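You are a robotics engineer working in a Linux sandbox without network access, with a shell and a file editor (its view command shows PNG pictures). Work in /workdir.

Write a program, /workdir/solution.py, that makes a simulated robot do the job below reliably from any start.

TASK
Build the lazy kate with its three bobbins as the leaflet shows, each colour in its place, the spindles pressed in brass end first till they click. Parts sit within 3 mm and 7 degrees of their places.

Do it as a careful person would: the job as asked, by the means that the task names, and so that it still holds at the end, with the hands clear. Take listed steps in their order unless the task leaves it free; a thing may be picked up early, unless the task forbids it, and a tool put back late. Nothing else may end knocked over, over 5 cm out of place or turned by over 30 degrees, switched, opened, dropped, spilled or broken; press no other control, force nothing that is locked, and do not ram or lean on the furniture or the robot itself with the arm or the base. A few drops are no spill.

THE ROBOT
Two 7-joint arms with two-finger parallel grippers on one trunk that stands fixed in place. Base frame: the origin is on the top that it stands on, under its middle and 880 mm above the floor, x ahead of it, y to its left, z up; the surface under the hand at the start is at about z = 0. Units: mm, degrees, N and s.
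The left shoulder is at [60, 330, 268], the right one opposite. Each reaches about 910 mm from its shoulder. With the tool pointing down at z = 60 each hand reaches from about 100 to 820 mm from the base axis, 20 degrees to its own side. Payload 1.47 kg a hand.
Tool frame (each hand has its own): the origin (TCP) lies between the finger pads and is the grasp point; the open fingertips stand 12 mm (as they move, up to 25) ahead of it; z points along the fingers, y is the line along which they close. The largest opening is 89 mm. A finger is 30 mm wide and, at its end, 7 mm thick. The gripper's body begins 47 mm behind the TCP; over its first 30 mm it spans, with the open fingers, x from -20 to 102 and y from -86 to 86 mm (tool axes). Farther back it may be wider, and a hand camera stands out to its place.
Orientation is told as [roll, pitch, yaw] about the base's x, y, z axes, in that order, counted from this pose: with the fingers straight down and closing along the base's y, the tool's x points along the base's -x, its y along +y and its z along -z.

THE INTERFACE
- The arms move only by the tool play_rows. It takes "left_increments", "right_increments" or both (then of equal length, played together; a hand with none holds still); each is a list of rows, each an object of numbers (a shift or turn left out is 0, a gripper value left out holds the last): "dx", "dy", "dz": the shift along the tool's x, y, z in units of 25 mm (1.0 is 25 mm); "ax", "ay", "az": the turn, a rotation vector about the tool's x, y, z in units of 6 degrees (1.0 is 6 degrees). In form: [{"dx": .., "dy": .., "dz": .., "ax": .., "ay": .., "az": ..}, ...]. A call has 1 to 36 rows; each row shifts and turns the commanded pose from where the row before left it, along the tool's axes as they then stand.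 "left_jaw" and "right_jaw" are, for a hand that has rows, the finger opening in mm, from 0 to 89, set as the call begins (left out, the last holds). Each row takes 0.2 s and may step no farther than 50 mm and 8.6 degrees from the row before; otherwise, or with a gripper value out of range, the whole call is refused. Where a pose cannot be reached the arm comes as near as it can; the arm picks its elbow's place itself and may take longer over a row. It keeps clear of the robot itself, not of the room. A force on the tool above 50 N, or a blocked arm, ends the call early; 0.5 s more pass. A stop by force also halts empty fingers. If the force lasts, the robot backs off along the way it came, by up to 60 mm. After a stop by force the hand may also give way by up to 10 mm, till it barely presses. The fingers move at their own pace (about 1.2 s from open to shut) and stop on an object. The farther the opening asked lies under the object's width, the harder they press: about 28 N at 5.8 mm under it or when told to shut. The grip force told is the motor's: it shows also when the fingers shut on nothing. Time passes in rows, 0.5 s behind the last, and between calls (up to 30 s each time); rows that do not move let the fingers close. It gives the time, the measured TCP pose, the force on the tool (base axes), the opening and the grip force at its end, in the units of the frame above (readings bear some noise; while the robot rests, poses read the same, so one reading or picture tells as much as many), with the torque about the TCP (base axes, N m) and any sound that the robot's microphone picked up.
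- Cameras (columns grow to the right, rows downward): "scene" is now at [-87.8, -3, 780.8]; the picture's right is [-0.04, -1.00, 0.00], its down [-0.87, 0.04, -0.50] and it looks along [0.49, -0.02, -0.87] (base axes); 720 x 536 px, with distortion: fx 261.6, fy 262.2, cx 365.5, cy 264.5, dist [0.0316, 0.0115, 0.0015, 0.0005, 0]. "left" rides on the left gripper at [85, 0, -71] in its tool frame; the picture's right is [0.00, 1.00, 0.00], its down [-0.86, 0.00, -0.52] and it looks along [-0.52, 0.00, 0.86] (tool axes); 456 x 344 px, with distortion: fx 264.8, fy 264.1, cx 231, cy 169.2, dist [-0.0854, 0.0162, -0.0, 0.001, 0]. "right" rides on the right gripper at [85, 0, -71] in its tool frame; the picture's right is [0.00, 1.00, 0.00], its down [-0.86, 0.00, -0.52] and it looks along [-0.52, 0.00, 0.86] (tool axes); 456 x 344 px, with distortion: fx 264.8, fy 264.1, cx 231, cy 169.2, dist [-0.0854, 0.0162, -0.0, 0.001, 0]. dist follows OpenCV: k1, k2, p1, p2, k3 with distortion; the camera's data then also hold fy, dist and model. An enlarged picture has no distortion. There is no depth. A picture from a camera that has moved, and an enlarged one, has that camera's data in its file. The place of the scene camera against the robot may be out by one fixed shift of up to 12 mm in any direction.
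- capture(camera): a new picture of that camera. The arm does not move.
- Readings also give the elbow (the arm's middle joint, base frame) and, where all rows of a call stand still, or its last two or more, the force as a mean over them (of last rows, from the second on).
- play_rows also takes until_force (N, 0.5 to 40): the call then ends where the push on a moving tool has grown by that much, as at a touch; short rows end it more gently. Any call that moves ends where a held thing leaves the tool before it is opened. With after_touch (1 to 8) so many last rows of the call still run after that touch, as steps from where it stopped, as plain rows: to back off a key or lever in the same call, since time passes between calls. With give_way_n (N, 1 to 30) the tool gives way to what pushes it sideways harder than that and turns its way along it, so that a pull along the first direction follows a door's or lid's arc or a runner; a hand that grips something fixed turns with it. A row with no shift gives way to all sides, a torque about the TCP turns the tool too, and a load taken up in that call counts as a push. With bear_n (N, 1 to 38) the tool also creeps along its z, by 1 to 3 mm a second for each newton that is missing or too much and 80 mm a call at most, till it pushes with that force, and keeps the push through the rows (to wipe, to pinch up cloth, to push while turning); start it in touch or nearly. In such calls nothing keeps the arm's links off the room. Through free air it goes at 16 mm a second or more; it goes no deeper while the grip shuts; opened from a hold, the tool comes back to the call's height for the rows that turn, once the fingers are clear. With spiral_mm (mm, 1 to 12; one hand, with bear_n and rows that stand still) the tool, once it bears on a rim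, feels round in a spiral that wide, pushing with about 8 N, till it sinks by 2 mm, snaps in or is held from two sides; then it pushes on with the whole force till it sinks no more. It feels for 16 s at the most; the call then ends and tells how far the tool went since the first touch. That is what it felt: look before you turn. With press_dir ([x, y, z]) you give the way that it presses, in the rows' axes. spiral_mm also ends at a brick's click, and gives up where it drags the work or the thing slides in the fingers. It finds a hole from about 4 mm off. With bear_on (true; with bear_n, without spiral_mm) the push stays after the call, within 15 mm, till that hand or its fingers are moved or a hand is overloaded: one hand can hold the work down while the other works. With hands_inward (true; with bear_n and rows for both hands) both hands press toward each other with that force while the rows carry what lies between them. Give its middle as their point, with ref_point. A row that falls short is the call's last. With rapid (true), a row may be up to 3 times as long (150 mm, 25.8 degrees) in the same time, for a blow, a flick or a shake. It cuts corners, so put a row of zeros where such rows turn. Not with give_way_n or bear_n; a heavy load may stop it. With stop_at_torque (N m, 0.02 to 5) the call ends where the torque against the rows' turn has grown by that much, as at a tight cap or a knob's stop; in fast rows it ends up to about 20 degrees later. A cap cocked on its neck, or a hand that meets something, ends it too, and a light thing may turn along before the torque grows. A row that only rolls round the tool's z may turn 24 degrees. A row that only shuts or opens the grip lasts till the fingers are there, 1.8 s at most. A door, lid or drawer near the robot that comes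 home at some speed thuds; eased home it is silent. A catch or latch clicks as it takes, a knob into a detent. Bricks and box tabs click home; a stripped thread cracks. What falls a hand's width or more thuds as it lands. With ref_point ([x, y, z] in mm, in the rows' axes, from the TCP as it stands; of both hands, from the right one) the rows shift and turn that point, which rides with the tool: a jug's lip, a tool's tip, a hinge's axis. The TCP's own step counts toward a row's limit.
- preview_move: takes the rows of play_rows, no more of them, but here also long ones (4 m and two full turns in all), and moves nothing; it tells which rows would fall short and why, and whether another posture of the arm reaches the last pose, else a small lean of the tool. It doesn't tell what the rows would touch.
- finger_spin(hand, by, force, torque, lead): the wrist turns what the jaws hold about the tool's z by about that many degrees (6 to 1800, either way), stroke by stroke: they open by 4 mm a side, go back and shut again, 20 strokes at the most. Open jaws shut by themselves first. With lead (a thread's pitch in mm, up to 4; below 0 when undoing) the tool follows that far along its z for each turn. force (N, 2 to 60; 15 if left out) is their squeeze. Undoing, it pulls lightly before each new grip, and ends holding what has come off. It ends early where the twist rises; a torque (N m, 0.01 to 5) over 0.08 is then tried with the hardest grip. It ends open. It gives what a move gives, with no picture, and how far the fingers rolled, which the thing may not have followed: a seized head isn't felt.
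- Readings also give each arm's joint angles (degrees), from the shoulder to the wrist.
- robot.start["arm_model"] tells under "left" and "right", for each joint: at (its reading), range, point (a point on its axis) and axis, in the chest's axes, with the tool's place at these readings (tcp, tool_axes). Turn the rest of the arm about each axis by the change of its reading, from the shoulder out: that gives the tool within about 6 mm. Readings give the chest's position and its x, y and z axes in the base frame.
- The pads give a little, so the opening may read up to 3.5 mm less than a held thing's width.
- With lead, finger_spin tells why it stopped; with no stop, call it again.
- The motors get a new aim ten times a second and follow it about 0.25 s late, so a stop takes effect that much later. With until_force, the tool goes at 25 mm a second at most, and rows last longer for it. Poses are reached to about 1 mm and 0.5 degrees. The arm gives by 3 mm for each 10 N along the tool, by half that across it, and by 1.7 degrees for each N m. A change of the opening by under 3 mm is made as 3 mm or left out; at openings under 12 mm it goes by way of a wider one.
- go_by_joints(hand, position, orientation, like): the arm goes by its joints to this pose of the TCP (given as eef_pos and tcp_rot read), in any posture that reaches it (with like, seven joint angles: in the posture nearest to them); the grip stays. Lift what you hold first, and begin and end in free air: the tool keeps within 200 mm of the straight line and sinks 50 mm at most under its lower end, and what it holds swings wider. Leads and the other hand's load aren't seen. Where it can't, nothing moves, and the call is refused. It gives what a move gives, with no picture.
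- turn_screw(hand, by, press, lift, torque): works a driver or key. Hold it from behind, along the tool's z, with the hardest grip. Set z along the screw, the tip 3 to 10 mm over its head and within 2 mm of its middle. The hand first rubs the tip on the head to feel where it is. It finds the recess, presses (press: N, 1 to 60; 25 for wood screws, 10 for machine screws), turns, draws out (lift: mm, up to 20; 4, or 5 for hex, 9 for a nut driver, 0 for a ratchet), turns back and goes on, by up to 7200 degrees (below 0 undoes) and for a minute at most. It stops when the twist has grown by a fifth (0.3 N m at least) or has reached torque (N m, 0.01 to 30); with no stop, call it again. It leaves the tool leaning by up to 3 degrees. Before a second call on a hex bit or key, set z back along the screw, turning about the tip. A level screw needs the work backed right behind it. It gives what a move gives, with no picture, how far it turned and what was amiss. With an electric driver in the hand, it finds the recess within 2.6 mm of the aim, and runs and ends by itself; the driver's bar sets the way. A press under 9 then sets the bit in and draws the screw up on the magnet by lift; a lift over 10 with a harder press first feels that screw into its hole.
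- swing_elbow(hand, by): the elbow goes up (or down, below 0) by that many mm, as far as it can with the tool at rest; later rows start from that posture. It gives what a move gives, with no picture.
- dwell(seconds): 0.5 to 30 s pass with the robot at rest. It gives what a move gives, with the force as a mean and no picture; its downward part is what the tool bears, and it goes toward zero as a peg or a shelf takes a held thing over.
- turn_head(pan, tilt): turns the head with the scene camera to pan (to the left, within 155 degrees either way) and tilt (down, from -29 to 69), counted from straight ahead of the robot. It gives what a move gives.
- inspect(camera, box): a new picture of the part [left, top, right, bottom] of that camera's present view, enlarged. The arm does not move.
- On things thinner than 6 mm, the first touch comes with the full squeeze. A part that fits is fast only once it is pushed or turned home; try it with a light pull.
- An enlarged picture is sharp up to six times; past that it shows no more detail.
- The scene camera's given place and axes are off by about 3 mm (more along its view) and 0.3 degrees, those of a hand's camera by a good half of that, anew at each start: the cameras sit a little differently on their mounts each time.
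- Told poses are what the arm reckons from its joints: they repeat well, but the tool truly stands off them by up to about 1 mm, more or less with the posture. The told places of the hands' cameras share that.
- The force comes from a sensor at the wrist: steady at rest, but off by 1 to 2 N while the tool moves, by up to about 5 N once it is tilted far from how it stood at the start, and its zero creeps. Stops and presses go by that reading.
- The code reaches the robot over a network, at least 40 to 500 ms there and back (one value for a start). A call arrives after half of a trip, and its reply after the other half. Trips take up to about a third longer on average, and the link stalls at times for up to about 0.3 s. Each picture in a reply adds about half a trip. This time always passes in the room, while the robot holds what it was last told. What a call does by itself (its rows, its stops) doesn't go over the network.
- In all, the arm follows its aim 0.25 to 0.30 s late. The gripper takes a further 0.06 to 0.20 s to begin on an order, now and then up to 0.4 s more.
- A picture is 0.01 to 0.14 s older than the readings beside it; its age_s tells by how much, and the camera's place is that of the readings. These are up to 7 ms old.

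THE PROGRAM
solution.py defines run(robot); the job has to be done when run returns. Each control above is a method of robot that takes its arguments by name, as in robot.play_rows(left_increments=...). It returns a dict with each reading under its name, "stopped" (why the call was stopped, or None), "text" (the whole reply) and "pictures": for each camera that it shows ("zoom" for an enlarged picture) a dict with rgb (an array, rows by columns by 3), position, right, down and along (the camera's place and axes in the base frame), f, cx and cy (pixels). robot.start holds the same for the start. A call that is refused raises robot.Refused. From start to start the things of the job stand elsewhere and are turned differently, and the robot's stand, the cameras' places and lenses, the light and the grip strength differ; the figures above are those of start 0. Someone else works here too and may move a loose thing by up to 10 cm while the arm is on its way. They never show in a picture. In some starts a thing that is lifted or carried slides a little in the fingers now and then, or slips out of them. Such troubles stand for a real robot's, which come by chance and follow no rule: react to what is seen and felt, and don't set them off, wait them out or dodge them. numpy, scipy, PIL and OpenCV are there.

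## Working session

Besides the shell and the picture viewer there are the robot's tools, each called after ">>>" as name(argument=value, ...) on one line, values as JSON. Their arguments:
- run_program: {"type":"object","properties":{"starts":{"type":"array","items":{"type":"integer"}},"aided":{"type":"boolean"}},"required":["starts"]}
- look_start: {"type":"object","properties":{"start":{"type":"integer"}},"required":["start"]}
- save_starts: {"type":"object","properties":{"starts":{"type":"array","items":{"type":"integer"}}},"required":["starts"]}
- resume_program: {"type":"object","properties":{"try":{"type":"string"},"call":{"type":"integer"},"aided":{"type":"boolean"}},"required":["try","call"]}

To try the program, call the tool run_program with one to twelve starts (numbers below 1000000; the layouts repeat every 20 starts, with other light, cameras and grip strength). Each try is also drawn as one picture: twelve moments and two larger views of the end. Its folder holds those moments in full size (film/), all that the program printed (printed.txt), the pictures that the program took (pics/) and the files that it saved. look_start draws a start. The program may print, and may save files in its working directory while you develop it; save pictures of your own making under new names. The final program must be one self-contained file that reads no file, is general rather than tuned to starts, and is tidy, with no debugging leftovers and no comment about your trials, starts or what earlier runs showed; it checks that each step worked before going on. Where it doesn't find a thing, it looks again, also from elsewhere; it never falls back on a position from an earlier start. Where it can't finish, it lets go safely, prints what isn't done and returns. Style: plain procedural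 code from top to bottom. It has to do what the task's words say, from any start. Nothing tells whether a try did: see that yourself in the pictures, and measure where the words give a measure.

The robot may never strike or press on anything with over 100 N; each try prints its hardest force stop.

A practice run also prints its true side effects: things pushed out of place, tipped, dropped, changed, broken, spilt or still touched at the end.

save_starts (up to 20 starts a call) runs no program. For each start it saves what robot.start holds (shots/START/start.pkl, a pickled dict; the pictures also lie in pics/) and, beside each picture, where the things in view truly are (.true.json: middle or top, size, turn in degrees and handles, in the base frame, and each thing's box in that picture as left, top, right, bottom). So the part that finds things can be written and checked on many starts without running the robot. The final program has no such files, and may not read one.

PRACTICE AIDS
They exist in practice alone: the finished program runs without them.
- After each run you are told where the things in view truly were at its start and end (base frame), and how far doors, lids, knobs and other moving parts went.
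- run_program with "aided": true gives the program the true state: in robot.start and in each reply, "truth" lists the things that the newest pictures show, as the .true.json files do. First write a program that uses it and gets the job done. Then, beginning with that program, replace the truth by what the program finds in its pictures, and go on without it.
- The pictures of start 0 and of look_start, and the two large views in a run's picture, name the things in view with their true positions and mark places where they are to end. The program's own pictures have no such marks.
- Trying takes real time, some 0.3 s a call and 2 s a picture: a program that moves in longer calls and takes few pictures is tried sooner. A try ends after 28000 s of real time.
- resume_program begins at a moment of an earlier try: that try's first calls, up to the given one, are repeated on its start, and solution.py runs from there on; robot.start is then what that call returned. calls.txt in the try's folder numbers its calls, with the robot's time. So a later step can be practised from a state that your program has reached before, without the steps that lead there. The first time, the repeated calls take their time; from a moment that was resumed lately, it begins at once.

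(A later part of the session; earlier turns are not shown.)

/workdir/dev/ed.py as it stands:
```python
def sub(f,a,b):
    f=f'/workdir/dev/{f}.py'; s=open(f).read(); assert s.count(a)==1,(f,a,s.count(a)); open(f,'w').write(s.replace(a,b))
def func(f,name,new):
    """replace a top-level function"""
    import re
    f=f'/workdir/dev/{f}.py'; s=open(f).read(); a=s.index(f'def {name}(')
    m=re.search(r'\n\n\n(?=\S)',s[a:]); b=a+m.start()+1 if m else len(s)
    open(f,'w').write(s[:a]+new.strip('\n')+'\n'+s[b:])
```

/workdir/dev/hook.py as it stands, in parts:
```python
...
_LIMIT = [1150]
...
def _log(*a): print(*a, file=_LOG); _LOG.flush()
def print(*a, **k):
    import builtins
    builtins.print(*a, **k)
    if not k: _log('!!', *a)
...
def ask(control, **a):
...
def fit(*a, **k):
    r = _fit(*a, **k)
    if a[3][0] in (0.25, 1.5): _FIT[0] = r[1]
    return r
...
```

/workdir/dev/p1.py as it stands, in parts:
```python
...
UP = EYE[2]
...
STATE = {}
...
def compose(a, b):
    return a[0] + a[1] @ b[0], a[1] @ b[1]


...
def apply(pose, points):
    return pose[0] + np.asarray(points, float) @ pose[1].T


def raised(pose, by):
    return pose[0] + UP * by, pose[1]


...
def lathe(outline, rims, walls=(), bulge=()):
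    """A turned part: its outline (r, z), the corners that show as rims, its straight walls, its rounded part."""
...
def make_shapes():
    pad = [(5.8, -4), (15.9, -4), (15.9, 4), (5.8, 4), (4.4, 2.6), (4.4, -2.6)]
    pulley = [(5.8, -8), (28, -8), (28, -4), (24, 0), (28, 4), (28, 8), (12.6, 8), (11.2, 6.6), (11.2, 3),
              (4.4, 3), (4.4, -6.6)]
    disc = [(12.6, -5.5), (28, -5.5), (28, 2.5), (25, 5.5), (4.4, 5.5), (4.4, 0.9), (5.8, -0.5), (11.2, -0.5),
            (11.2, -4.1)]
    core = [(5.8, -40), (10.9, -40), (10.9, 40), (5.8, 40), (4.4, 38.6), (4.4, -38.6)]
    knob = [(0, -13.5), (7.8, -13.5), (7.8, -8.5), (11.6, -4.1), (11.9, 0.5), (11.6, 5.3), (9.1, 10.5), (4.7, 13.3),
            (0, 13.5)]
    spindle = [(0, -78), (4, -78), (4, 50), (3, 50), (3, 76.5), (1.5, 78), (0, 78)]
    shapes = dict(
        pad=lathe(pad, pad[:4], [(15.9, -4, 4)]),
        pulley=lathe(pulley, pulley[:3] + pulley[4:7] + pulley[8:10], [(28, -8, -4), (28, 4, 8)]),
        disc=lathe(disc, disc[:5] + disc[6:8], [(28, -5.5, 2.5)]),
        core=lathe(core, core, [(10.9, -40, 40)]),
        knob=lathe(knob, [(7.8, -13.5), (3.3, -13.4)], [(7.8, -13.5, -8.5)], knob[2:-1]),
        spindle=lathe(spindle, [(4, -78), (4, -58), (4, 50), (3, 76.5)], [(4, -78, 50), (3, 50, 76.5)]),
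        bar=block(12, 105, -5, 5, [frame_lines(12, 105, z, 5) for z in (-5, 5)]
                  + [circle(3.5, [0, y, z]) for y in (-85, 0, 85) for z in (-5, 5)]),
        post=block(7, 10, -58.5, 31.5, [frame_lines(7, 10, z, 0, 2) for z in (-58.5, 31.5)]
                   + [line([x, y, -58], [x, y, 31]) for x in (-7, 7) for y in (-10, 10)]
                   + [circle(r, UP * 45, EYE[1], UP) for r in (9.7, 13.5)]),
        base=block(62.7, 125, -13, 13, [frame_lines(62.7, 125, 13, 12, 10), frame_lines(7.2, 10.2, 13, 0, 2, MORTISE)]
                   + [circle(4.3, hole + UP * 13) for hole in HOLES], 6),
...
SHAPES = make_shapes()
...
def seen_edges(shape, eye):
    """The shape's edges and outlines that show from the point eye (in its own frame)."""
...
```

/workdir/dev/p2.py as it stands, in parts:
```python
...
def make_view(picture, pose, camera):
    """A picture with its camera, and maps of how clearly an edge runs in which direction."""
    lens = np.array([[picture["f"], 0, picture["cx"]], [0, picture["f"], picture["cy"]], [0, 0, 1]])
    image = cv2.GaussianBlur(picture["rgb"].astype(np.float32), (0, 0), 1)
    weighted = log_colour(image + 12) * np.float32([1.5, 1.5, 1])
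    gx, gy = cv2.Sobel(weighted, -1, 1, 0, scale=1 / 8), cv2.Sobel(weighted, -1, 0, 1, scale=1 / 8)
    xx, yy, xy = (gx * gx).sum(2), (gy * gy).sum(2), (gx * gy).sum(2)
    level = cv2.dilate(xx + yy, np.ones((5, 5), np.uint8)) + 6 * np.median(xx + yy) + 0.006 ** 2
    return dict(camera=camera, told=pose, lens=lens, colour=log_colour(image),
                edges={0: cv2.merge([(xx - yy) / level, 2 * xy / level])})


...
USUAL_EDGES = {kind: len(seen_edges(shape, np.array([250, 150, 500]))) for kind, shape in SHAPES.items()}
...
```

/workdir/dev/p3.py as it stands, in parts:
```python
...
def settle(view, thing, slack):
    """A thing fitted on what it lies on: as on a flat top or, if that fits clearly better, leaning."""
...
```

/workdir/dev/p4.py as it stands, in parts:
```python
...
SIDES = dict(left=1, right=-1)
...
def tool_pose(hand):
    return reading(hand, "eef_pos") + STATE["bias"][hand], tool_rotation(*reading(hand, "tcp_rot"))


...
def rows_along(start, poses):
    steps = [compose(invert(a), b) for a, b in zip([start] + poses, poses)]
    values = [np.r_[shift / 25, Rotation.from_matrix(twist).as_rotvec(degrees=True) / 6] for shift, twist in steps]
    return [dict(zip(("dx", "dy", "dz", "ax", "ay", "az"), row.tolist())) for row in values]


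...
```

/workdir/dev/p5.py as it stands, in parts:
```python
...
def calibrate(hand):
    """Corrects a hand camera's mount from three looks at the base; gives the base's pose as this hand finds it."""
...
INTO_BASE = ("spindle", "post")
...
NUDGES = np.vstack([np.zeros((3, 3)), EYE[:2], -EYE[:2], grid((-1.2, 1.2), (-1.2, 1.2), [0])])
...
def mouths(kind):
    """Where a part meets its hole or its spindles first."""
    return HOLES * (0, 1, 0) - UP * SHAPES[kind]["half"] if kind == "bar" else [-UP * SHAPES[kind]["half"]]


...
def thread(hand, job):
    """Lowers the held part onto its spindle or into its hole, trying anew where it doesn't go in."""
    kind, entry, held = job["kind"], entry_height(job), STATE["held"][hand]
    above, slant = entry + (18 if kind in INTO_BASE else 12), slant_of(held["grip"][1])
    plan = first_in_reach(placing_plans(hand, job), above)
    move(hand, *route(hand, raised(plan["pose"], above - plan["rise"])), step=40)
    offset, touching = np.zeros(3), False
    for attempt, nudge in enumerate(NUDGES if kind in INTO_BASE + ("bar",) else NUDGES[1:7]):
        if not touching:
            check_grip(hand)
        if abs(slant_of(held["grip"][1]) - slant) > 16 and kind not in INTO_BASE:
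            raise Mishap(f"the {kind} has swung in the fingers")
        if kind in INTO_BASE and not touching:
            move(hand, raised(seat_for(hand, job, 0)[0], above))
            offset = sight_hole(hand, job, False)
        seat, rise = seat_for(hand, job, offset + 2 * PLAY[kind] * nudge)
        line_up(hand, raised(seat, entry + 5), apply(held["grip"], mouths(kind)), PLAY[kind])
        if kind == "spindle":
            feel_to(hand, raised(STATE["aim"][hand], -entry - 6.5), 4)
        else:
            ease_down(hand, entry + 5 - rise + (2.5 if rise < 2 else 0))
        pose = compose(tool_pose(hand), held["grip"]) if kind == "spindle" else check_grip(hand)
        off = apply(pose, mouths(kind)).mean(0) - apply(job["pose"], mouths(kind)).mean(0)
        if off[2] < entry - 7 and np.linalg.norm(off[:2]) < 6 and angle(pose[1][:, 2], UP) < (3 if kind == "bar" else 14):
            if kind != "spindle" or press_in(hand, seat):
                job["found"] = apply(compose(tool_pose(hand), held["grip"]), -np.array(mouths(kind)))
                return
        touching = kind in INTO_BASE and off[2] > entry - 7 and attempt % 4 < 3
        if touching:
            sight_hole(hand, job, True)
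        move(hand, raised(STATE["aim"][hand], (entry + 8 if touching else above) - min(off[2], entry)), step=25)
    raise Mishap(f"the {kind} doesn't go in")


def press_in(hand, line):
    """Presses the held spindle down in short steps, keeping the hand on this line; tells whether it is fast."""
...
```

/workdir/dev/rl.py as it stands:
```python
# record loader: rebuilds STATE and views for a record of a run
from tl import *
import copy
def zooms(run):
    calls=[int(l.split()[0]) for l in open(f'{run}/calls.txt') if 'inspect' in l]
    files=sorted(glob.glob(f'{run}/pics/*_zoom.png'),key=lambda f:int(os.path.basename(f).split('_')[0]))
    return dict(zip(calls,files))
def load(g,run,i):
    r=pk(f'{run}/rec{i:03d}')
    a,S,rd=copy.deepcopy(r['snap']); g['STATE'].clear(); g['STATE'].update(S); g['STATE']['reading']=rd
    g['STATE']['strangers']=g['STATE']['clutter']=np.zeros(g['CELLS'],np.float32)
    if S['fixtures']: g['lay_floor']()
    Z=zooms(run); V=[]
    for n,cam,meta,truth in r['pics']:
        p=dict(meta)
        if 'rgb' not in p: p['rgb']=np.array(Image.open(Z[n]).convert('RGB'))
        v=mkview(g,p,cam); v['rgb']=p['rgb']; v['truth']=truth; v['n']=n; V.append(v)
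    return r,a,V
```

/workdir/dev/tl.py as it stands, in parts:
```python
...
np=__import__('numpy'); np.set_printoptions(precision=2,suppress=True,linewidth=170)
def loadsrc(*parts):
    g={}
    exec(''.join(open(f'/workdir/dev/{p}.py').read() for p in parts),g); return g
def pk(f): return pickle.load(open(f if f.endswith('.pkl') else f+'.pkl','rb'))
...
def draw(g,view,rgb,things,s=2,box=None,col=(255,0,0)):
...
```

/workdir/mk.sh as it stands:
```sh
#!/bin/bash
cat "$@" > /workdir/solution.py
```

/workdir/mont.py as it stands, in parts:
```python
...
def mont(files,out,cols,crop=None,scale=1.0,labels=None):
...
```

```bash
cd /workdir/dev && python3 - <<'E'
from ed import *
sub('p2','''    lens = np.array([[picture["f"], 0, picture["cx"]], [0, picture["f"], picture["cy"]], [0, 0, 1]])''',
'''    lens = np.array([[picture["f"], 0, picture["cx"] - 0.5], [0, picture["f"], picture["cy"] - 0.5], [0, 0, 1]])''')
sub('p1','''    knob = [(0, -13.5), (7.8, -13.5), (7.8, -8.5), (11.6, -4.1), (11.9, 0.5), (11.6, 5.3), (9.1, 10.5), (4.7, 13.3),
            (0, 13.5)]''','''    knob = [(0, -13.5), (8.2, -13.5), (8.2, -8.2), (11.9, -3.7), (12.1, 2), (12, 5.3), (9.4, 10.5), (4.6, 13.5), (0, 13.5)]''')
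sub('p1','[(7.8, -13.5), (3.3, -13.4)], [(7.8, -13.5, -8.5)]','[(8.2, -13.5), (3.3, -13.4)], [(8.2, -13.5, -8.2)]')
E
cat > u12.py <<'E'
# recalibrate offline, then refit the hover views
from rl import *
g=loadsrc('p1','p2','p3','p4','p5'); globals().update(g)
NAME={'felt brake pad':'pad','bobbin pulley':'pulley','bobbin core':'core','bobbin end disc':'disc','spindle knob':'knob','top bar':'bar','yarn guide post':'post'}
g['move']=lambda *a,**k:None; g['route']=lambda *a:[]
for run in sorted(glob.glob('/workdir/runs/'+sys.argv[1])):
  S1=pk(run+'/rec001')['snap'][1]; r,a,V=load(g,run,0); STATE.update(fixtures=copy.deepcopy(S1['fixtures']),grey=S1['grey'])
  it=iter(V[1:7]); g['look']=lambda *a:next(it)
  F={h:calibrate(h) for h in SIDES}; base=(F['left'][0]+F['right'][0])/2
  C=dict(mount_error=dict(STATE['mount_error']),bias=dict(S1['bias'],**{h:base-F[h][0] for h in SIDES})); E={}
  for f in sorted(glob.glob(run+'/rec*.pkl')):
    r=pk(f)
    if r['name']!='look_closely' or not r['pics']: continue
    t=r['after'][0][1]; T=r['pics'][0][3]
    c=[o for o in T or [] if NAME.get(o['name'])==t['kind']]
    if not c: continue
    o=min(c,key=lambda o:np.linalg.norm(o['centre']-t['pose'][0])); e=t['pose'][0]-o['centre']
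    if np.linalg.norm(e)>3.5 or o['tilt']>5: continue
    r,(h,_),V=load(g,run,int(f[-7:-4])); STATE.update(C); e=settle(V[0],t,1.5)['pose'][0]-o['centre']
    y=np.radians(STATE['reading'][h+'_tcp_rot'][2]); E.setdefault((h,t['kind']),[]).append((e[0]*np.cos(y)+e[1]*np.sin(y),-e[0]*np.sin(y)+e[1]*np.cos(y)))
  print(run[-3:],base,' '.join(f"{h[0]}-{k}{len(v)}:{np.mean(v,0).round(1)}" for (h,k),v in sorted(E.items())))
E
python3 u12.py '020*'; python3 u7.py '020*140:68,69,70,71,73' '020*147:69,70,71'
```

```text
140 [245.51 -34.47  25.  ] l-core1:[ 0.4 -0.2] l-knob5:[ 0.5 -0.3] l-pad1:[0.7 0.2] l-pulley4:[0.6 0.1] r-bar1:[-0.4  0.7] r-core1:[-0.2  0.8] r-disc3:[0.8 0.3] r-pad2:[-0.2 -0. ]
147 [ 244.8  -134.78   25.  ] l-core3:[-0.1  0.5] l-knob1:[0.6 0.4] l-pad1:[-0.4  0.2] l-pulley2:[-0.2  0.5] r-bar1:[-0.  -0.6] r-disc3:[0.2 0.1] r-knob4:[ 0.3 -0.8] r-pad2:[-1.1 -0.1]
150 [244.67 -34.85  25.  ] l-core2:[-0.   0.6] l-knob1:[0.1 0.5] l-pad1:[-0.4  0.6] l-pulley3:[0.  0.5] r-bar1:[ 0.1 -0.7] r-disc2:[-0.1 -0.3] r-knob2:[-0.  -0.5] r-pad2:[-0.1 -0.3]
155 [245.96 -35.44  25.  ] l-core3:[ 0.3 -0.6] l-pad2:[ 0.8 -0.6] l-pulley3:[ 0.1 -0.8] r-bar1:[1.5 1. ] r-disc3:[1.  0.4] r-knob2:[1.1 0.5] r-pad1:[1.1 0.3]
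140 68 knob [190.9 122.5  25.5] tilt 0 q 0.79 err [-0.1  1.5 -0.5] 0 0.1
140 69 knob [190.4 120.9  25.5] tilt 0 q 0.7 err [-0.6 -0.1 -0.5] 0 0.2
140 70 knob [190.8 122.3  25.5] tilt 0 q 0.79 err [-0.2  1.3 -0.5] 0 0.2
140 71 knob [190.2 121.   25.5] tilt 0 q 0.72 err [-0.8 -0.  -0.5] 0 0.2
140 73 knob [191.  121.6  25.5] tilt 0 q 0.79 err [ 0.   0.6 -0.5] 0 0.2
147 69 knob [ 340.3 -129.1   25.5] tilt 0 q 0.8 err [-0.7 -0.1 -0.5] 0 0.2
147 70 knob [ 339.8 -128.7   25.5] tilt 0 q 0.81 err [-1.2  0.3 -0.5] 0 0.1
147 71 knob [ 340.  -129.2   25.5] tilt 0 q 0.8 err [-1.  -0.2 -0.5] 0 0.2
```

```bash
cd /workdir && for s in 140 155 147 150; do echo == $s; grep -h 'heard' runs/020_start$s/log.txt | sed 's/  */ /g' | sed 's/r=\[[^]]*\]//' | cut -c1-170; done; sed -n '/JOB pad/,/didn.t get/p' runs/020_start147/log.txt | tail -14 | sed 's/  */ /g' | cut -c1-190; sed -n '/^look_closely\[82\]/,/^put_down/p' runs/020_start155/log.txt | sed 's/  */ /g' | cut -c1-220
```

```text
== 140
 #47 t=75.9 r n=1 p=[265.1 50.4 133. ]  F=[-1.6, -2.1, 12.2] w=7.9 heard: snap
 #70 t=103.3 r n=1 p=[265.1 -34.3 133.2]  F=[-1.7, -1.6, 11.7] w=7.9 heard: snap
 #94 t=131.1 r n=1 p=[ 265.1 -119. 136.5]  F=[-0.6, -3.2, 12.1] w=7.9 heard: snap
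== 155
 #49 t=87.6 r n=1 p=[265.7 50.4 134.1]  F=[-2.7, -6.3, 15.7] w=8.1 heard: snap
 #72 t=119.7 r n=1 p=[266.3 -35.2 135.4]  F=[-0.8, -3.2, 12.9] w=8.1 heard: snap
 #106 t=162.2 r n=1 p=[ 266.9 -120.6 135.1]  F=[-2.6, -2.6, 15.7] w=8.1 heard: snap
== 147
 #52 t=85.1 r n=1 p=[264.6 -48.9 133.7]  F=[-3.1, -3.7, 14.2] w=8.0 heard: snap
 #74 t=111.9 r n=1 p=[ 265.3 -135.5 134.9]  F=[-0.4, -0.7, 10.9] w=8.0 heard: snap
 #96 t=139.1 r n=1 p=[ 264.7 -218.2 135.7]  F=[-1.0, -1.8, 12.5] w=8.0 heard: snap
== 150
 #49 t=86.2 r n=1 p=[264.3 51.8 134.7]  F=[-1.8, -3.5, 12.7] w=8.1 heard: snap
 #73 t=119.0 r n=1 p=[264.5 -33.6 135.5]  F=[-2.6, -2.6, 15.4] w=8.1 heard: snap
 #94 t=148.4 r n=1 p=[ 265.2 -119.2 135.6]  F=[-1.8, -2.6, 12.7] w=8.1 heard: snap
 #444 t=692.0 r n=7 g p=[ 200.9 -134.8 105.8] r=[-0.3, -20.4, 0.1] F=[-0.4, 2.5, -0.8] w=19.9 
 #445 t=693.3 r n=3 g p=[ 200.9 -134.6 99.7] r=[-0.2, -20.8, 0.1] F=[-0.4, 0.4, 0.9] w=19.9 stopped in row 3 (right hand): the force on the tool changed by as muc
 #446 t=694.5 r n=3 g p=[ 200.8 -133.6 99.4] r=[-0.5, -20.7, 0.3] F=[-0.9, -4.0, 10.8] w=19.9 
 #447 t=695.5 r n=1 g p=[ 200.8 -133.7 99.5] r=[-0.6, -20.7, 0.3] F=[0.0, -0.9, 1.7] w=19.9 stopped in row 1 (right hand): the force on the tool changed by as muc
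 #448 t=696.6 r n=3 g p=[ 200.9 -133.3 99.4] r=[-0.8, -20.7, 0.4] F=[-0.9, -4.4, 8.8] w=19.9 
 #449 t=697.5 r n=1 g p=[ 200.8 -133.1 99.5] r=[-1.0, -20.7, 0.4] F=[-1.0, -1.5, 2.1] w=19.9 stopped in row 1 (right hand): the force on the tool changed by as muc
check_grip[88] #449 (0.2s): post [ 202.5 -133.5 81.4] tilt 1.0 q=0.38 grip [ 4.8 -0.1 17.6] up [-20. 0.]
 #451 t=698.8 r n=1 p=[ 200.8 -133.1 99.4] r=[-1.0, -20.7, 0.4] F=[-0.2, -0.3, 0.2] w=31.8 
 #452 t=701.0 r n=8 p=[ 200.2 -134. 228. ] r=[-0.9, -20.7, 0.4] F=[-0.3, -0.4, -0.3] w=31.8 
seen_height[89] #452 (0.1s): 0.9141531463678945 post [ 201.5 -134.8 80.5] tilt 0.0 q=0.00
 #454 t=702.6 r n=4 p=[ 200.2 -134.2 294.3] r=[-1.0, -20.6, 0.4] F=[-0.5, -0.3, -0.2] w=31.8 
 #455 t=704.5 go_by_joints 
!! The lazy kate is built.
END 704.5 wall=1747
look_closely[82] #424 (0.2s): knob [536.4 108.2 11.6] tilt 90.0 q=0.66 | err [0.4 0.2 0.6] true tilt 89
first_in_reach[83] #425 (0.0s): left [538.1 112.7 31.4] lean,yaw [ -2. -14. 0.] 37 cost 23.8 open 40 rise None
 #426 t=722.3 l n=1 p=[538.4 112.6 113.3] r=[-10.0, -10.0, 37.9] F=[0.6, 0.8, 0.5] w=40.0 
 #427 t=726.5 l n=17 g p=[538.8 111.9 31.3] r=[-10.0, -9.9, 37.9] F=[-0.5, 0.5, 2.2] w=40.0 
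 #428 t=728.6 l n=1 p=[538.7 112.4 31.1] r=[-10.0, -9.9, 38.0] F=[0.5, 0.3, 0.4] w=23.3 
 #429 t=730.6 l n=6 p=[539. 112.8 113. ] r=[-9.9, -9.8, 38.0] F=[0.8, 0.3, 0.0] w=23.3 
 #430 preview left hand would fall short: row 9, 10, 11, 12, 13 (row 9: the arm is stretched; short by 4.0 mm and 2.0 degrees; no clear posture reaches the last pose from here)
first_in_reach[83] #429 (0.0s): raised
!! the hand finds no room or doesn't reach
 #431 t=734.5 l n=13 p=[250.5 198.1 124.5] r=[0.1, -0.2, 20.0] F=[0.5, 1.4, 0.3] w=23.3 
 #432 t=739.2 l n=19 g p=[250.2 198.9 40.8] r=[0.1, -0.2, 20.1] F=[0.5, 1.0, 0.2] w=22.6 stopped in row 19 (left hand): the force on the tool changed by as muc
 #433 t=740.5 l n=1 p=[250.6 198.8 41.7] r=[0.1, -0.2, 20.1] F=[0.5, 0.8, 0.2] w=34.4 
 #434 t=742.9 l n=8 p=[250.6 197.9 138.9] r=[0.0, 0.1, 20.1] F=[0.4, 1.2, -0.2] w=34.4 
put_down[83] #430 (0.2s): None
```

```bash
cd /workdir && python3 - <<'E'
import re
for s in (140,155,147,150):
    L=open(f'runs/020_start{s}/log.txt').read().split('=== JOB')[1:]
    out=[]
    for j in L:
        k=j.split()[0]; F=[max(abs(float(x)) for x in m.split(',')) for m in re.findall(r'F=\[([^\]]*)\]',j)]
        h=re.findall(r'seen_height\S* \S+ \S+ (\S+)',j)
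        out.append(f"{k[:3]}:{j.count('check_grip')}/{max(F):.0f}N/{','.join(x[:3] for x in h)}")
    print(s,' '.join(out))
E
```

```text
140 spi:1/12N/-0. spi:1/13N/-0. spi:1/12N/-0. pad:2/12N/2.8 pad:2/3N/1.1 pad:2/1N/1.3 pul:2/1N/0.7 pul:2/1N/1.3 pul:2/12N/1.2 cor:3/1N/0.0 cor:2/1N/-0. cor:2/1N/0.1 dis:2/1N/1.0 dis:2/4N/1.1 dis:2/1N/0.7 bar:2/1N/0.4 kno:2/9N/1.7 kno:2/10N/0.8 kno:2/13N/1.2 pos:3/15N/0.8
155 spi:1/16N/-0. spi:1/14N/-0. spi:1/16N/-0. pad:8/17N/2.4 pad:2/3N/3.1 pad:2/0N/2.1 pul:2/1N/1.6 pul:2/1N/1.5 pul:2/1N/1.7 cor:2/1N/-0. cor:2/2N/0.7 cor:2/1N/0.4 dis:2/1N/1.1 dis:2/5N/1.7 dis:2/7N/0.7 bar:2/1N/0.3 kno:2/13N/1.1 kno:2/7N/1.0 kno:2/2N/2.5 pos:2/8N/0.9
147 spi:1/14N/0.1 spi:1/11N/-0. spi:1/12N/-0. pad:2/3N/0.8 pad:2/1N/0.8 pad:2/1N/2.5 pul:2/1N/1.2 pul:2/0N/0.9 pul:2/11N/2.2 cor:2/1N/-0. cor:2/1N/0.3 cor:2/1N/0.5 dis:2/1N/1.8 dis:2/1N/1.6 dis:2/5N/1.0 bar:2/4N/1.1 kno:2/13N/0.9 kno:4/14N/0.7 kno:2/6N/1.4 pos:2/11N/0.9
150 spi:1/13N/-0. spi:1/15N/-0. spi:1/13N/-0. pad:2/14N/2.4 pad:2/1N/1.5 pad:2/0N/0.8 pul:2/1N/1.5 pul:2/1N/1.8 pul:2/15N/1.4 cor:2/1N/0.0 cor:3/1N/-0. cor:2/2N/0.6 dis:2/1N/0.6 dis:2/1N/1.0 dis:2/0N/0.1 bar:2/3N/-0. kno:2/10N/2.2 kno:2/6N/1.2 kno:2/4N/0.7 pos:2/19N/1.0
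```

```bash
cd /workdir && grep -B9 -A8 "didn.t get" runs/020_start147/log.txt | sed 's/  */ /g' | cut -c1-190; echo; awk '/JOB pad/{n++} n==1' runs/020_start155/log.txt | sed 's/  */ /g' | sed 's/r=\[[^]]*\]//;s/stopped in row.*/STOP/' | cut -c1-150
```

```text
first_in_reach[19] #116 (0.0s): left [480.2 58.9 32.7] lean,yaw [ 7.3 14.9 -0. ] 28 cost 1.5 open 48 rise None
 #120 t=175.8 l n=15 p=[479.7 58.9 114.6] r=[13.6, 9.9, 28.5] F=[0.1, 0.0, 0.3] w=47.9 
look_closely[19] #120 (0.3s): pad [478.1 64.8 10.8] tilt 27.4 q=0.60 | err [ 0.1 0.8 -0.2] true tilt 28
first_in_reach[20] #121 (0.0s): left [481.9 59.7 32. ] lean,yaw [13.9 10.2 -0. ] 36 cost -2.7 open 48 rise None
 #122 t=177.7 l n=3 p=[481.2 59.5 113.8] r=[17.0, -0.1, 36.2] F=[0.2, -0.1, -0.1] w=47.9 
 #123 t=181.7 l n=17 g p=[481. 60.5 31.9] r=[17.1, 0.0, 36.2] F=[0.0, 0.0, 0.0] w=47.9 
 #124 t=183.3 l n=1 p=[481. 60.4 32. ] r=[17.1, 0.0, 36.2] F=[-0.1, 0.1, 0.0] w=24.1 
 #125 t=184.5 l n=1 p=[481. 60.4 32. ] r=[17.1, 0.0, 36.2] F=[0.0, 0.0, -0.1] w=47.9 
 #126 t=186.3 l n=6 p=[481.1 59.8 114.6] r=[17.0, 0.0, 36.2] F=[0.2, -0.2, 0.1] w=47.9 
!! the fingers didn't get the pad
 #127 t=189.1 l n=11 p=[481.3 59.8 295.3] r=[17.0, 0.0, 36.2] F=[0.2, 0.1, -0.3] w=47.9 
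 #128 t=191.4 go_by_joints 
survey[20] #128 (2.3s): missing [] odd pulley purple [373.8 309. 17.7] tilt 21.5 q=0.46 | err [-2.2 -5. 0.7] true tilt 21
first_in_reach[21] #131 (0.0s): right [484.7 -26.5 25.6] lean,yaw [ 0. -0. 0.] 0 cost 6.5 open 40 rise None
 #133 t=198.2 r n=16 p=[485.2 -26.5 106.2] r=[0.0, 0.3, 0.0] F=[-0.3, -0.3, -0.1] w=40.2 
look_closely[21] #133 (0.2s): pad [487.5 -24.4 4. ] tilt 0.0 q=0.59 | err [-0.5 0.6 0. ] true tilt 0
first_in_reach[22] #134 (0.0s): right [487.5 -24.4 25.6] lean,yaw [-0. 0. 0.] -4 cost -5.5 open 48 rise None
 #135 t=200.0 r n=1 p=[487.7 -24.6 106.7] r=[0.1, 0.2, -4.1] F=[0.1, 0.0, -0.1] w=47.6 

=== JOB pad None [266.5 49.1 42. ] t=166.6 wall=278
 #111 t=168.8 r n=4 p=[ 265.7 -120.5 295. ]  F=[0.0, 0.0, 0.0] w=20.0 
 #112 t=171.4 go_by_joints 
first_in_reach[16] #110 (0.0s): left [202.6 154.9 37.6] lean,yaw [-0. -0. 0.] 10 cost -10.6 open 48 rise None
 #114 t=174.8 l n=12 p=[201.6 155. 119. ]  F=[-0.2, 0.8, 0.3] w=47.7 
look_closely[16] #114 (0.2s): pad [203. 154.8 16. ] tilt 0.0 q=0.58 | err [ 1. -0.2 0. ] true tilt 0
first_in_reach[17] #115 (0.0s): left [203. 154.8 37.6] lean,yaw [ 0. 0. -0.] 17 cost -14.8 open 48 rise None
 #116 t=176.6 l n=1 p=[202.6 154.7 119.3]  F=[-0.1, 1.1, 0.1] w=47.7 
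 #117 t=180.8 l n=17 g p=[202.7 155. 38.2]  F=[-0.5, 0.2, 0.5] w=47.7 
 #118 t=182.8 l n=1 p=[202.6 155.1 38.3]  F=[-0.5, 0.1, 0.2] w=28.5 
 #119 t=184.8 l n=6 p=[202.5 155.2 120.4]  F=[0.0, 0.7, -0.1] w=28.5 
first_in_reach[17] #119 (0.0s): left [266.2 48.8 132.5] lean,yaw [-0.2 0.1 0. ] 57 cost 35.0 open None rise 68.20857238769531
 #121 t=188.5 l n=13 p=[266.1 48.2 217.3]  F=[-0.6, 0.5, 0.0] w=28.5 
check_grip[17] #121 (0.2s): pad [266.2 48.2 196. ] tilt 0.1 q=0.46 | err [0.2 0.2 1. ] true tilt 0 grip [-0.1 -0.1 21.3] up [0.2 0. ]
 #123 t=190.2 l n=1 p=[266.3 49.4 208.7]  F=[-0.3, 0.6, 0.4] w=28.5 
 #124 t=191.6 l n=19 g p=[265.8 48.7 202.4]  F=[-0.5, 0.2, 0.5] w=28.5 STOP
 #125 t=193.8 l n=7 g p=[265.6 49.1 201.3]  F=[-3.2, 4.6, 15.6] w=28.5 
check_grip[18] #125 (0.2s): pad [265.4 48.4 180.5] tilt 3.3 q=0.27 | err [-0.6 -0.6 1.5] true tilt 4 grip [ 0.6 -0.2 20.8] up [3.3 0. ]
 #127 t=195.5 l n=2 p=[265.1 50.6 207. ]  F=[-0.3, 0.3, -0.2] w=28.5 
 #128 t=196.5 l n=1 p=[265.7 48.7 214.8]  F=[-0.4, 0.5, 0.3] w=28.5 
check_grip[19] #128 (0.2s): pad [265.3 47.9 194.5] tilt 3.2 q=0.52 | err [-0.7 -1.1 1.5] true tilt 4 grip [ 0.8 -0.2 20.3] up [3.3 0. ]
 #130 t=198.1 l n=1 p=[267.3 50.7 207.2]  F=[-0.1, 0.2, 0.1] w=28.5 
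 #131 t=199.4 l n=19 g p=[267.6 50.3 202.5]  F=[-0.6, 0.7, 1.3] w=28.5 STOP
 #132 t=201.6 l n=7 g p=[267.5 50.5 201.9]  F=[-4.5, 3.8, 16.2] w=28.5 
check_grip[20] #132 (0.2s): pad [266.6 48.6 181.4] tilt 0.4 q=0.43 | err [-0.4 -0.4 1.4] true tilt 1 grip [ 0.9 -0.1 20.6] up [3.3 0. ]
 #134 t=203.4 l n=2 p=[265.9 52.2 205.8]  F=[0.3, 0.9, 0.1] w=28.5 
 #135 t=204.3 l n=1 p=[268.2 50.1 214.5]  F=[-0.2, 0.7, 0.1] w=28.5 
check_grip[21] #135 (0.2s): pad [267.3 48.1 194.3] tilt 0.3 q=0.46 | err [-0.7 -0.9 2.3] true tilt 1 grip [ 1.1 -0.3 20.3] up [3.3 0. ]
 #137 t=205.9 l n=1 p=[270.7 51. 207.7]  F=[-0.1, 0.9, 0.0] w=28.5 
 #138 t=207.1 l n=19 g p=[270.7 50.9 203.9]  F=[0.3, 0.9, 0.6] w=28.5 STOP
 #139 t=209.3 l n=7 g p=[271. 50.6 203.8]  F=[-2.9, 5.0, 17.0] w=28.9 
check_grip[22] #139 (0.2s): pad [269.7 48.4 184.3] tilt 0.3 q=0.48 | err [-0.3 -0.6 2.3] true tilt 1 grip [ 1.3 -0.2 19.6] up [3.3 0. ]
 #141 t=211.0 l n=2 p=[269.8 52.4 207.1]  F=[0.2, 0.6, -0.3] w=28.5 
 #142 t=212.0 l n=1 p=[270.6 50.1 215.9]  F=[0.1, 0.6, 0.8] w=28.5 
check_grip[23] #142 (0.2s): pad [269.3 47.9 196.2] tilt 0.3 q=0.49 | err [-0.7 -1.1 2.2] true tilt 1 grip [ 1.4 -0.3 19.8] up [3.3 0. ]
 #144 t=213.6 l n=1 p=[267.2 53.4 206.5]  F=[0.2, 0.4, 0.1] w=28.5 
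 #145 t=215.0 l n=19 g p=[267.6 52.5 201.3]  F=[-0.4, 0.3, 0.1] w=28.1 STOP
 #146 t=217.2 l n=7 g p=[267.3 52.9 191.7]  F=[-0.2, 0.4, 0.0] w=28.5 
 #147 t=219.2 l n=15 g p=[267.2 52.9 175. ]  F=[-0.7, 0.4, 0.7] w=28.5 STOP
 #148 t=221.4 l n=7 g p=[266.5 52.9 167.9]  F=[-0.4, -2.1, 2.3] w=28.1 
 #149 t=224.0 l n=9 g p=[266.1 52.8 131.9]  F=[1.2, -1.9, 3.2] w=28.1 
check_grip[24] #149 (0.2s): pad [264.8 50.5 112.2] tilt 0.2 q=0.31 | err [-0.2 -1.5 2.2] true tilt 1 grip [ 1.4 -0.3 19.9] up [3.3 0. ]
 #151 t=226.7 l n=1 p=[266.1 52.8 131.9]  F=[0.1, 0.3, 0.7] w=39.6 
 #152 t=228.7 l n=6 p=[265.9 54. 227.1]  F=[-0.1, 0.3, 0.0] w=39.6 
seen_height[25] #152 (0.1s): 2.4757318531747003 pad [266.5 49.1 42. ] tilt 0.0 q=0.00 | err [ 1.5 -1.9 -0. ] true tilt 0
```

```bash
cd /workdir/dev && cat > u13.py <<'E'
from rl import *
g=loadsrc('p1','p2','p3','p4','p5'); globals().update(g); ims=[];L=[]
tip=[(0,-14),(3,-14),(3,12.5),(1.5,14),(0,14)]
SHAPES['tip']=lathe(tip,[(3,12.5),(1.5,14)],[(3,-14,12.5)]); SHAPES['tip']['size']=14; USUAL_EDGES['tip']=len(seen_edges(SHAPES['tip'],np.array([250,150,500])))
for run in sorted(glob.glob('/workdir/runs/020*')):
  R=[(int(f[-7:-4]),pk(f)) for f in sorted(glob.glob(run+'/rec*.pkl'))]
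  built=[r for i,r in R if r['name']=='seen_height'][-1]['snap'][1]['built']
  T=[r for i,r in R if r['name']=='seen_height'][-2]['pics'][0][3]
  for i,r in R:
    if r['name']=='seen_height' and r['snap'][0][1]['kind']=='spindle':
        r,(h,job),V=load(g,run,i); P=job['pose']; v=V[0]
        a,sa=fit([v],'spindle',P,[.3,.3,0,1,1,0],stiffness=.005,pivot=apply(P,-62*UP))
        b,sb=fit([v],'tip',raised(P,64),[1.5,1.5,0,0,0,0],stiffness=.005)
        F={t['kind']:t['found'][0][:2]-P[0][:2] for t in built if t['kind'] in('spindle','pad','pulley','core','disc','knob') and np.linalg.norm((t['pose'][0]-P[0])[:2])<10}
        o=min([o for o in v['truth'] if 'spindle' in o['name'] and 'knob' not in o['name']],key=lambda o:np.linalg.norm(o['centre']-P[0]),default=None)
        print(run[-3:],i,'whole',(apply(a,78*UP)-P[0])[:2].round(1),round(sa,2),'tip',(b[0]-P[0])[:2].round(1),round(sb,2),'press',F['spindle'].round(1),'true',o and ((o['centre']-P[0])[:2].round(1),o['tilt']),'knob',F.get('knob',np.zeros(2)).round(1))
        ims.append(draw(g,v,v['rgb'],[dict(kind='tip',pose=b)],s=2,box=300)); L.append(f'{run[-3:]} {i}')
mont(ims,'/workdir/m1.png',4,labels=L)
E
python3 u13.py
```

```text
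140 5 whole [0.2 0.2] 0.57 tip [ 0.3 -0.1] 0.48 press [ 0.6 -0.9] true None knob [0.1 0.7]
140 9 whole [0.4 0.4] 0.53 tip [0.5 0.1] 0.44 press [ 1.  -0.6] true None knob [-0.3  0.3]
140 13 whole [1.3 0.8] 0.52 tip [1.2 0.6] 0.53 press [ 0.8 -0.3] true None knob [-0.7 -0.6]
147 6 whole [ 0.4 -0.3] 0.6 tip [ 0.4 -0.6] 0.53 press [ 0.4 -1.1] true None knob [-0.  -0.5]
147 10 whole [ 0.4 -0.1] 0.59 tip [ 0.5 -0.3] 0.56 press [ 0.3 -0.3] true None knob [0.2 0.5]
147 14 whole [ 0.4 -0. ] 0.55 tip [ 0.5 -0.3] 0.51 press [-0.2 -0.3] true None knob [-0.3  0.8]
150 5 whole [ 0.4 -0.1] 0.58 tip [ 0.4 -0.3] 0.54 press [ 0.4 -0.3] true None knob [1.1 1.6]
150 9 whole [0.3 0.2] 0.55 tip [ 0.3 -0.1] 0.5 press [-0.   0.1] true None knob [0.1 1.7]
150 13 whole [0.3 0.5] 0.54 tip [0.3 0.2] 0.53 press [ 0.4 -0.8] true None knob [ 1.1 -1.1]
155 5 whole [ 0.2 -0. ] 0.57 tip [ 0.2 -0.3] 0.48 press [ 0.9 -0.8] true None knob [ 0.1 -0.5]
155 9 whole [0.4 0.4] 0.55 tip [0.5 0.1] 0.48 press [ 0.6 -0.7] true None knob [ 0.3 -0. ]
155 15 whole [0.8 0.8] 0.55 tip [0.8 0.5] 0.56 press [-0.2  0.2] true None knob [-0.1  0.7]
```

View /workdir/m1.png

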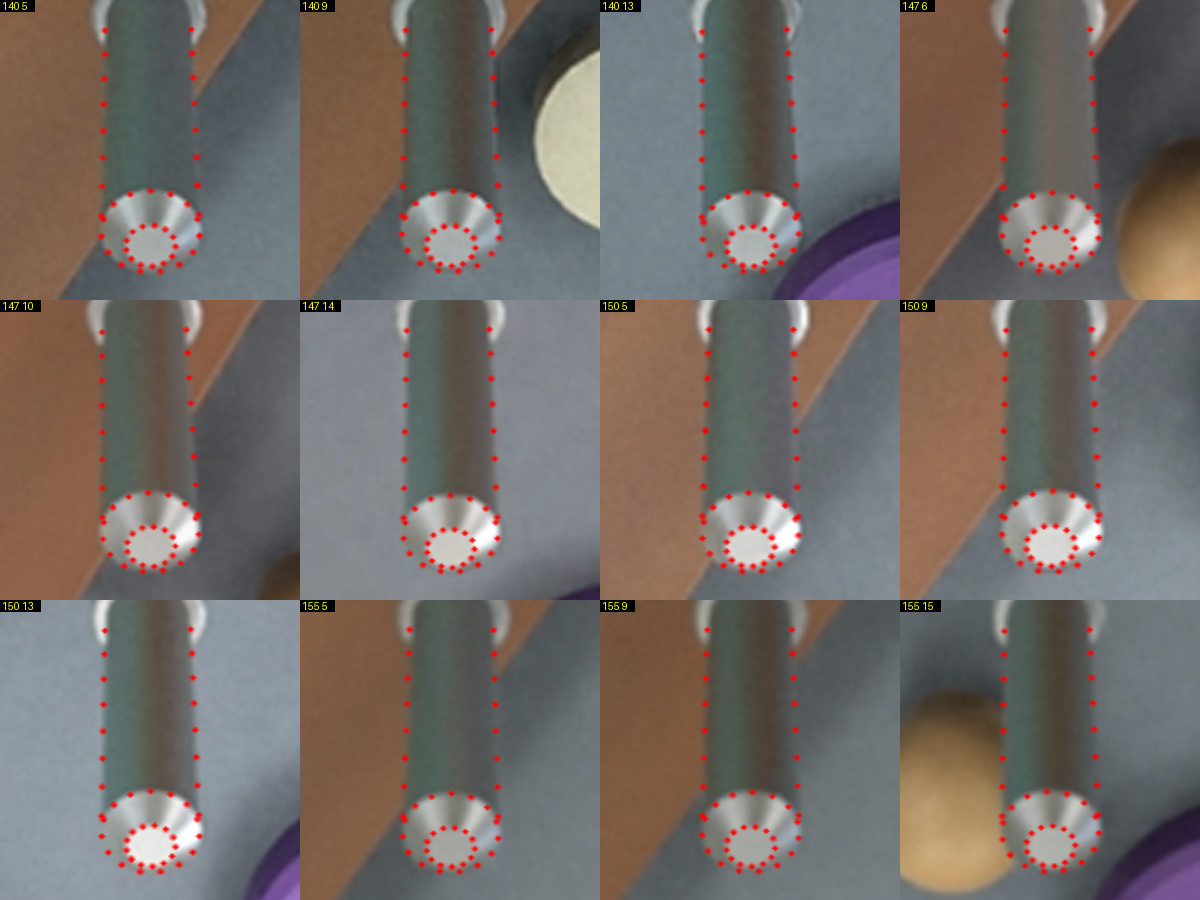

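```bash
cd /workdir && grep -l "slipped out" runs/*/log.txt; for f in $(grep -l "slipped out" runs/*/log.txt); do echo == $f; grep -B3 -A1 "slipped out" $f | grep -v '^first_in' | sed 's/  */ /g' | cut -c1-200 | head -14; done; grep -h -A4 "slipped out" runs/018*/log.txt | grep survey | cut -c1-200
```

```text
(no output)
```

```bash
cd /workdir && grep -h '^!!' runs/01[5-8]*/log.txt | sort | uniq -c | sort -rn | head -20; grep -n "left the\|thud" runs/01[5-8]*/log.txt | sed 's/  */ /g' | sed 's/r=\[[^]]*\]//' | cut -c1-220 | head -20
```

```text
     19 !! the hand finds no room or doesn't reach
      8 !! the right hand was stopped on its way
      6 !! the pad isn't in its place
      4 !! the knob doesn't go in
      3 !! the spindle doesn't go in
      3 !! Not built in: pad, pad, teal pulley, orange pulley, purple pulley, teal core, orange core, purple core, teal disc, orange disc, purple disc, bar, knob, knob, knob, post
      2 !! Not built in: spindle, spindle, spindle, pad, pad, pad, teal pulley, orange pulley, purple pulley, teal core, orange core, purple core, teal disc, orange disc, purple disc, bar, knob, knob, knob, post
      1 !! the pad doesn't go in
      1 !! the knob is seen differently from each side
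      1 !! the knob has turned in the fingers
      1 !! the fingers didn't get the pad
      1 !! the fingers didn't get the knob
      1 !! the fingers didn't get the disc
      1 !! Not built in: knob, knob, knob, post
runs/018_start127/log.txt:144: #142 t=199.2 l n=1 p=[282. -51. 194.4]  F=[0.1, 0.0, -0.2] w=40.8 heard: thud
runs/018_start127/log.txt:268: #262 t=351.7 l n=1 p=[ 266.6 -135. 174.1]  F=[-0.1, 0.1, 0.0] w=41.6 heard: thud
```

```bash
cd /workdir; grep -l "stopped on its way" runs/01[5-8]*/log.txt; for f in runs/01[5-7]*/log.txt; do grep -m1 -B3 "stopped on its way" $f | sed 's/  */ /g' | cut -c1-230; done; ls runs
```

```text
runs/018_start120/log.txt
runs/018_start122/log.txt
002_start1
003_start0
004_start0
004_start1
004_start2
004_start3
004_start4
004_start5
004_start6
004_start7
004_start8
004_start9
005_start0
006_start0
007_start0
008_start0
009_start0
010_start0
011_start0
011_start26
011_start27
013_start41
013_start42
014_start41
014_start42
014_start43
014_start44
015_start41
016_start0
017_start100
017_start115
018_start120
018_start122
018_start127
018_start135
019_start135
020_start140
020_start147
020_start150
020_start155
```

```bash
cd /workdir && grep -rn -i "left the\|slid\|thud" runs/*/calls.txt runs/*/printed.txt 2>/dev/null | cut -c1-230 | head; for f in runs/018_start12[02]/log.txt; do grep -m1 -B2 "stopped on its way" $f | sed 's/  */ /g' | cut -c1-230; done
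```

```text
first_in_reach[48] #214 (0.0s): right [ 446.7 -672.7 29.8] lean,yaw [-18.7 23.4 0. ] -141 cost 66.9 open 48 rise None
 #216 t=367.9 r n=26 p=[ 449.1 -669.4 165.6] r=[-0.8, -30.4, -141.0] F=[-1.6, -0.9, 2.9] w=48.0 stopped in row 25 (right hand): the force on the tool passed its limit the right forearm leant on something, up to 22 N stops so far: 
!! the right hand was stopped on its way
first_in_reach[35] #192 (0.0s): right [ 454.6 -702.8 29.8] lean,yaw [-18.3 23.8 0. ] -142 cost 67.0 open 48 rise None
 #194 t=365.4 r n=26 p=[ 440.4 -676.7 202.7] r=[-7.2, -27.0, -129.7] F=[-1.7, 3.4, 2.7] w=56.1 stopped in row 21 (right hand): the force on the tool passed its limit stops so far: 1, the hardest at 58 N
!! the right hand was stopped on its way
```

```bash
cd /workdir/dev && python3 - <<'E'
from ed import *
sub('p5','''            if kind != "spindle" or press_in(hand, seat):
                job["found"] = apply(compose(tool_pose(hand), held["grip"]), -np.array(mouths(kind)))
                return
''','''            if kind != "spindle":
                job["found"] = apply(pose, -np.array(mouths(kind)))
            if kind != "spindle" or press_in(hand, seat):
                return
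''')
sub('p5','''enumerate(NUDGES if kind in INTO_BASE + ("bar",) else NUDGES[1:7])''','''enumerate(NUDGES if kind in INTO_BASE else NUDGES[1:])''')
E
cat > drop.py <<'E'


# ---- development: injected drops
import os as _os
_RNG = np.random.default_rng(int.from_bytes(_os.urandom(4), 'little'))
_W = np.array([2, 2, 2] + [1] * 12 + [2, 1, 1, 1, 3.0])
_DROPS = set(_RNG.choice(20, 4, replace=False, p=_W / _W.sum()).tolist()); _LIMIT[0] = 1500
_log('drops at', _DROPS)
_follow = follow
def follow(hand, poses, opening=None, **o):
    held, n = STATE['held'][hand], len(STATE['built'])
    if held and n in _DROPS and not o and len(poses) > 8 and np.linalg.norm((poses[-1][0] - poses[0][0])[:2]) > 40:
        _DROPS.discard(n); k = int(_RNG.integers(1, len(poses) - 4))
        _follow(hand, poses[:k])
        ask('play_rows', **{f'{hand}_increments': rows_along(STATE['aim'][hand], poses[k:k + 3]), f'{hand}_jaw': held['width'] + 14}); STATE['aim'][hand] = poses[k + 2]
        _log('DROP', held['kind'], poses[k][0])
        return _follow(hand, [poses[k + 2]] * 4, max(held['width'] - 8, 0))
    return _follow(hand, poses, opening, **o)
E
cd .. && ./mk.sh dev/p[1-5].py dev/hook.py dev/drop.py && python3 -c "import solution" && rm -f log.txt
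```

```text
(no output)
```

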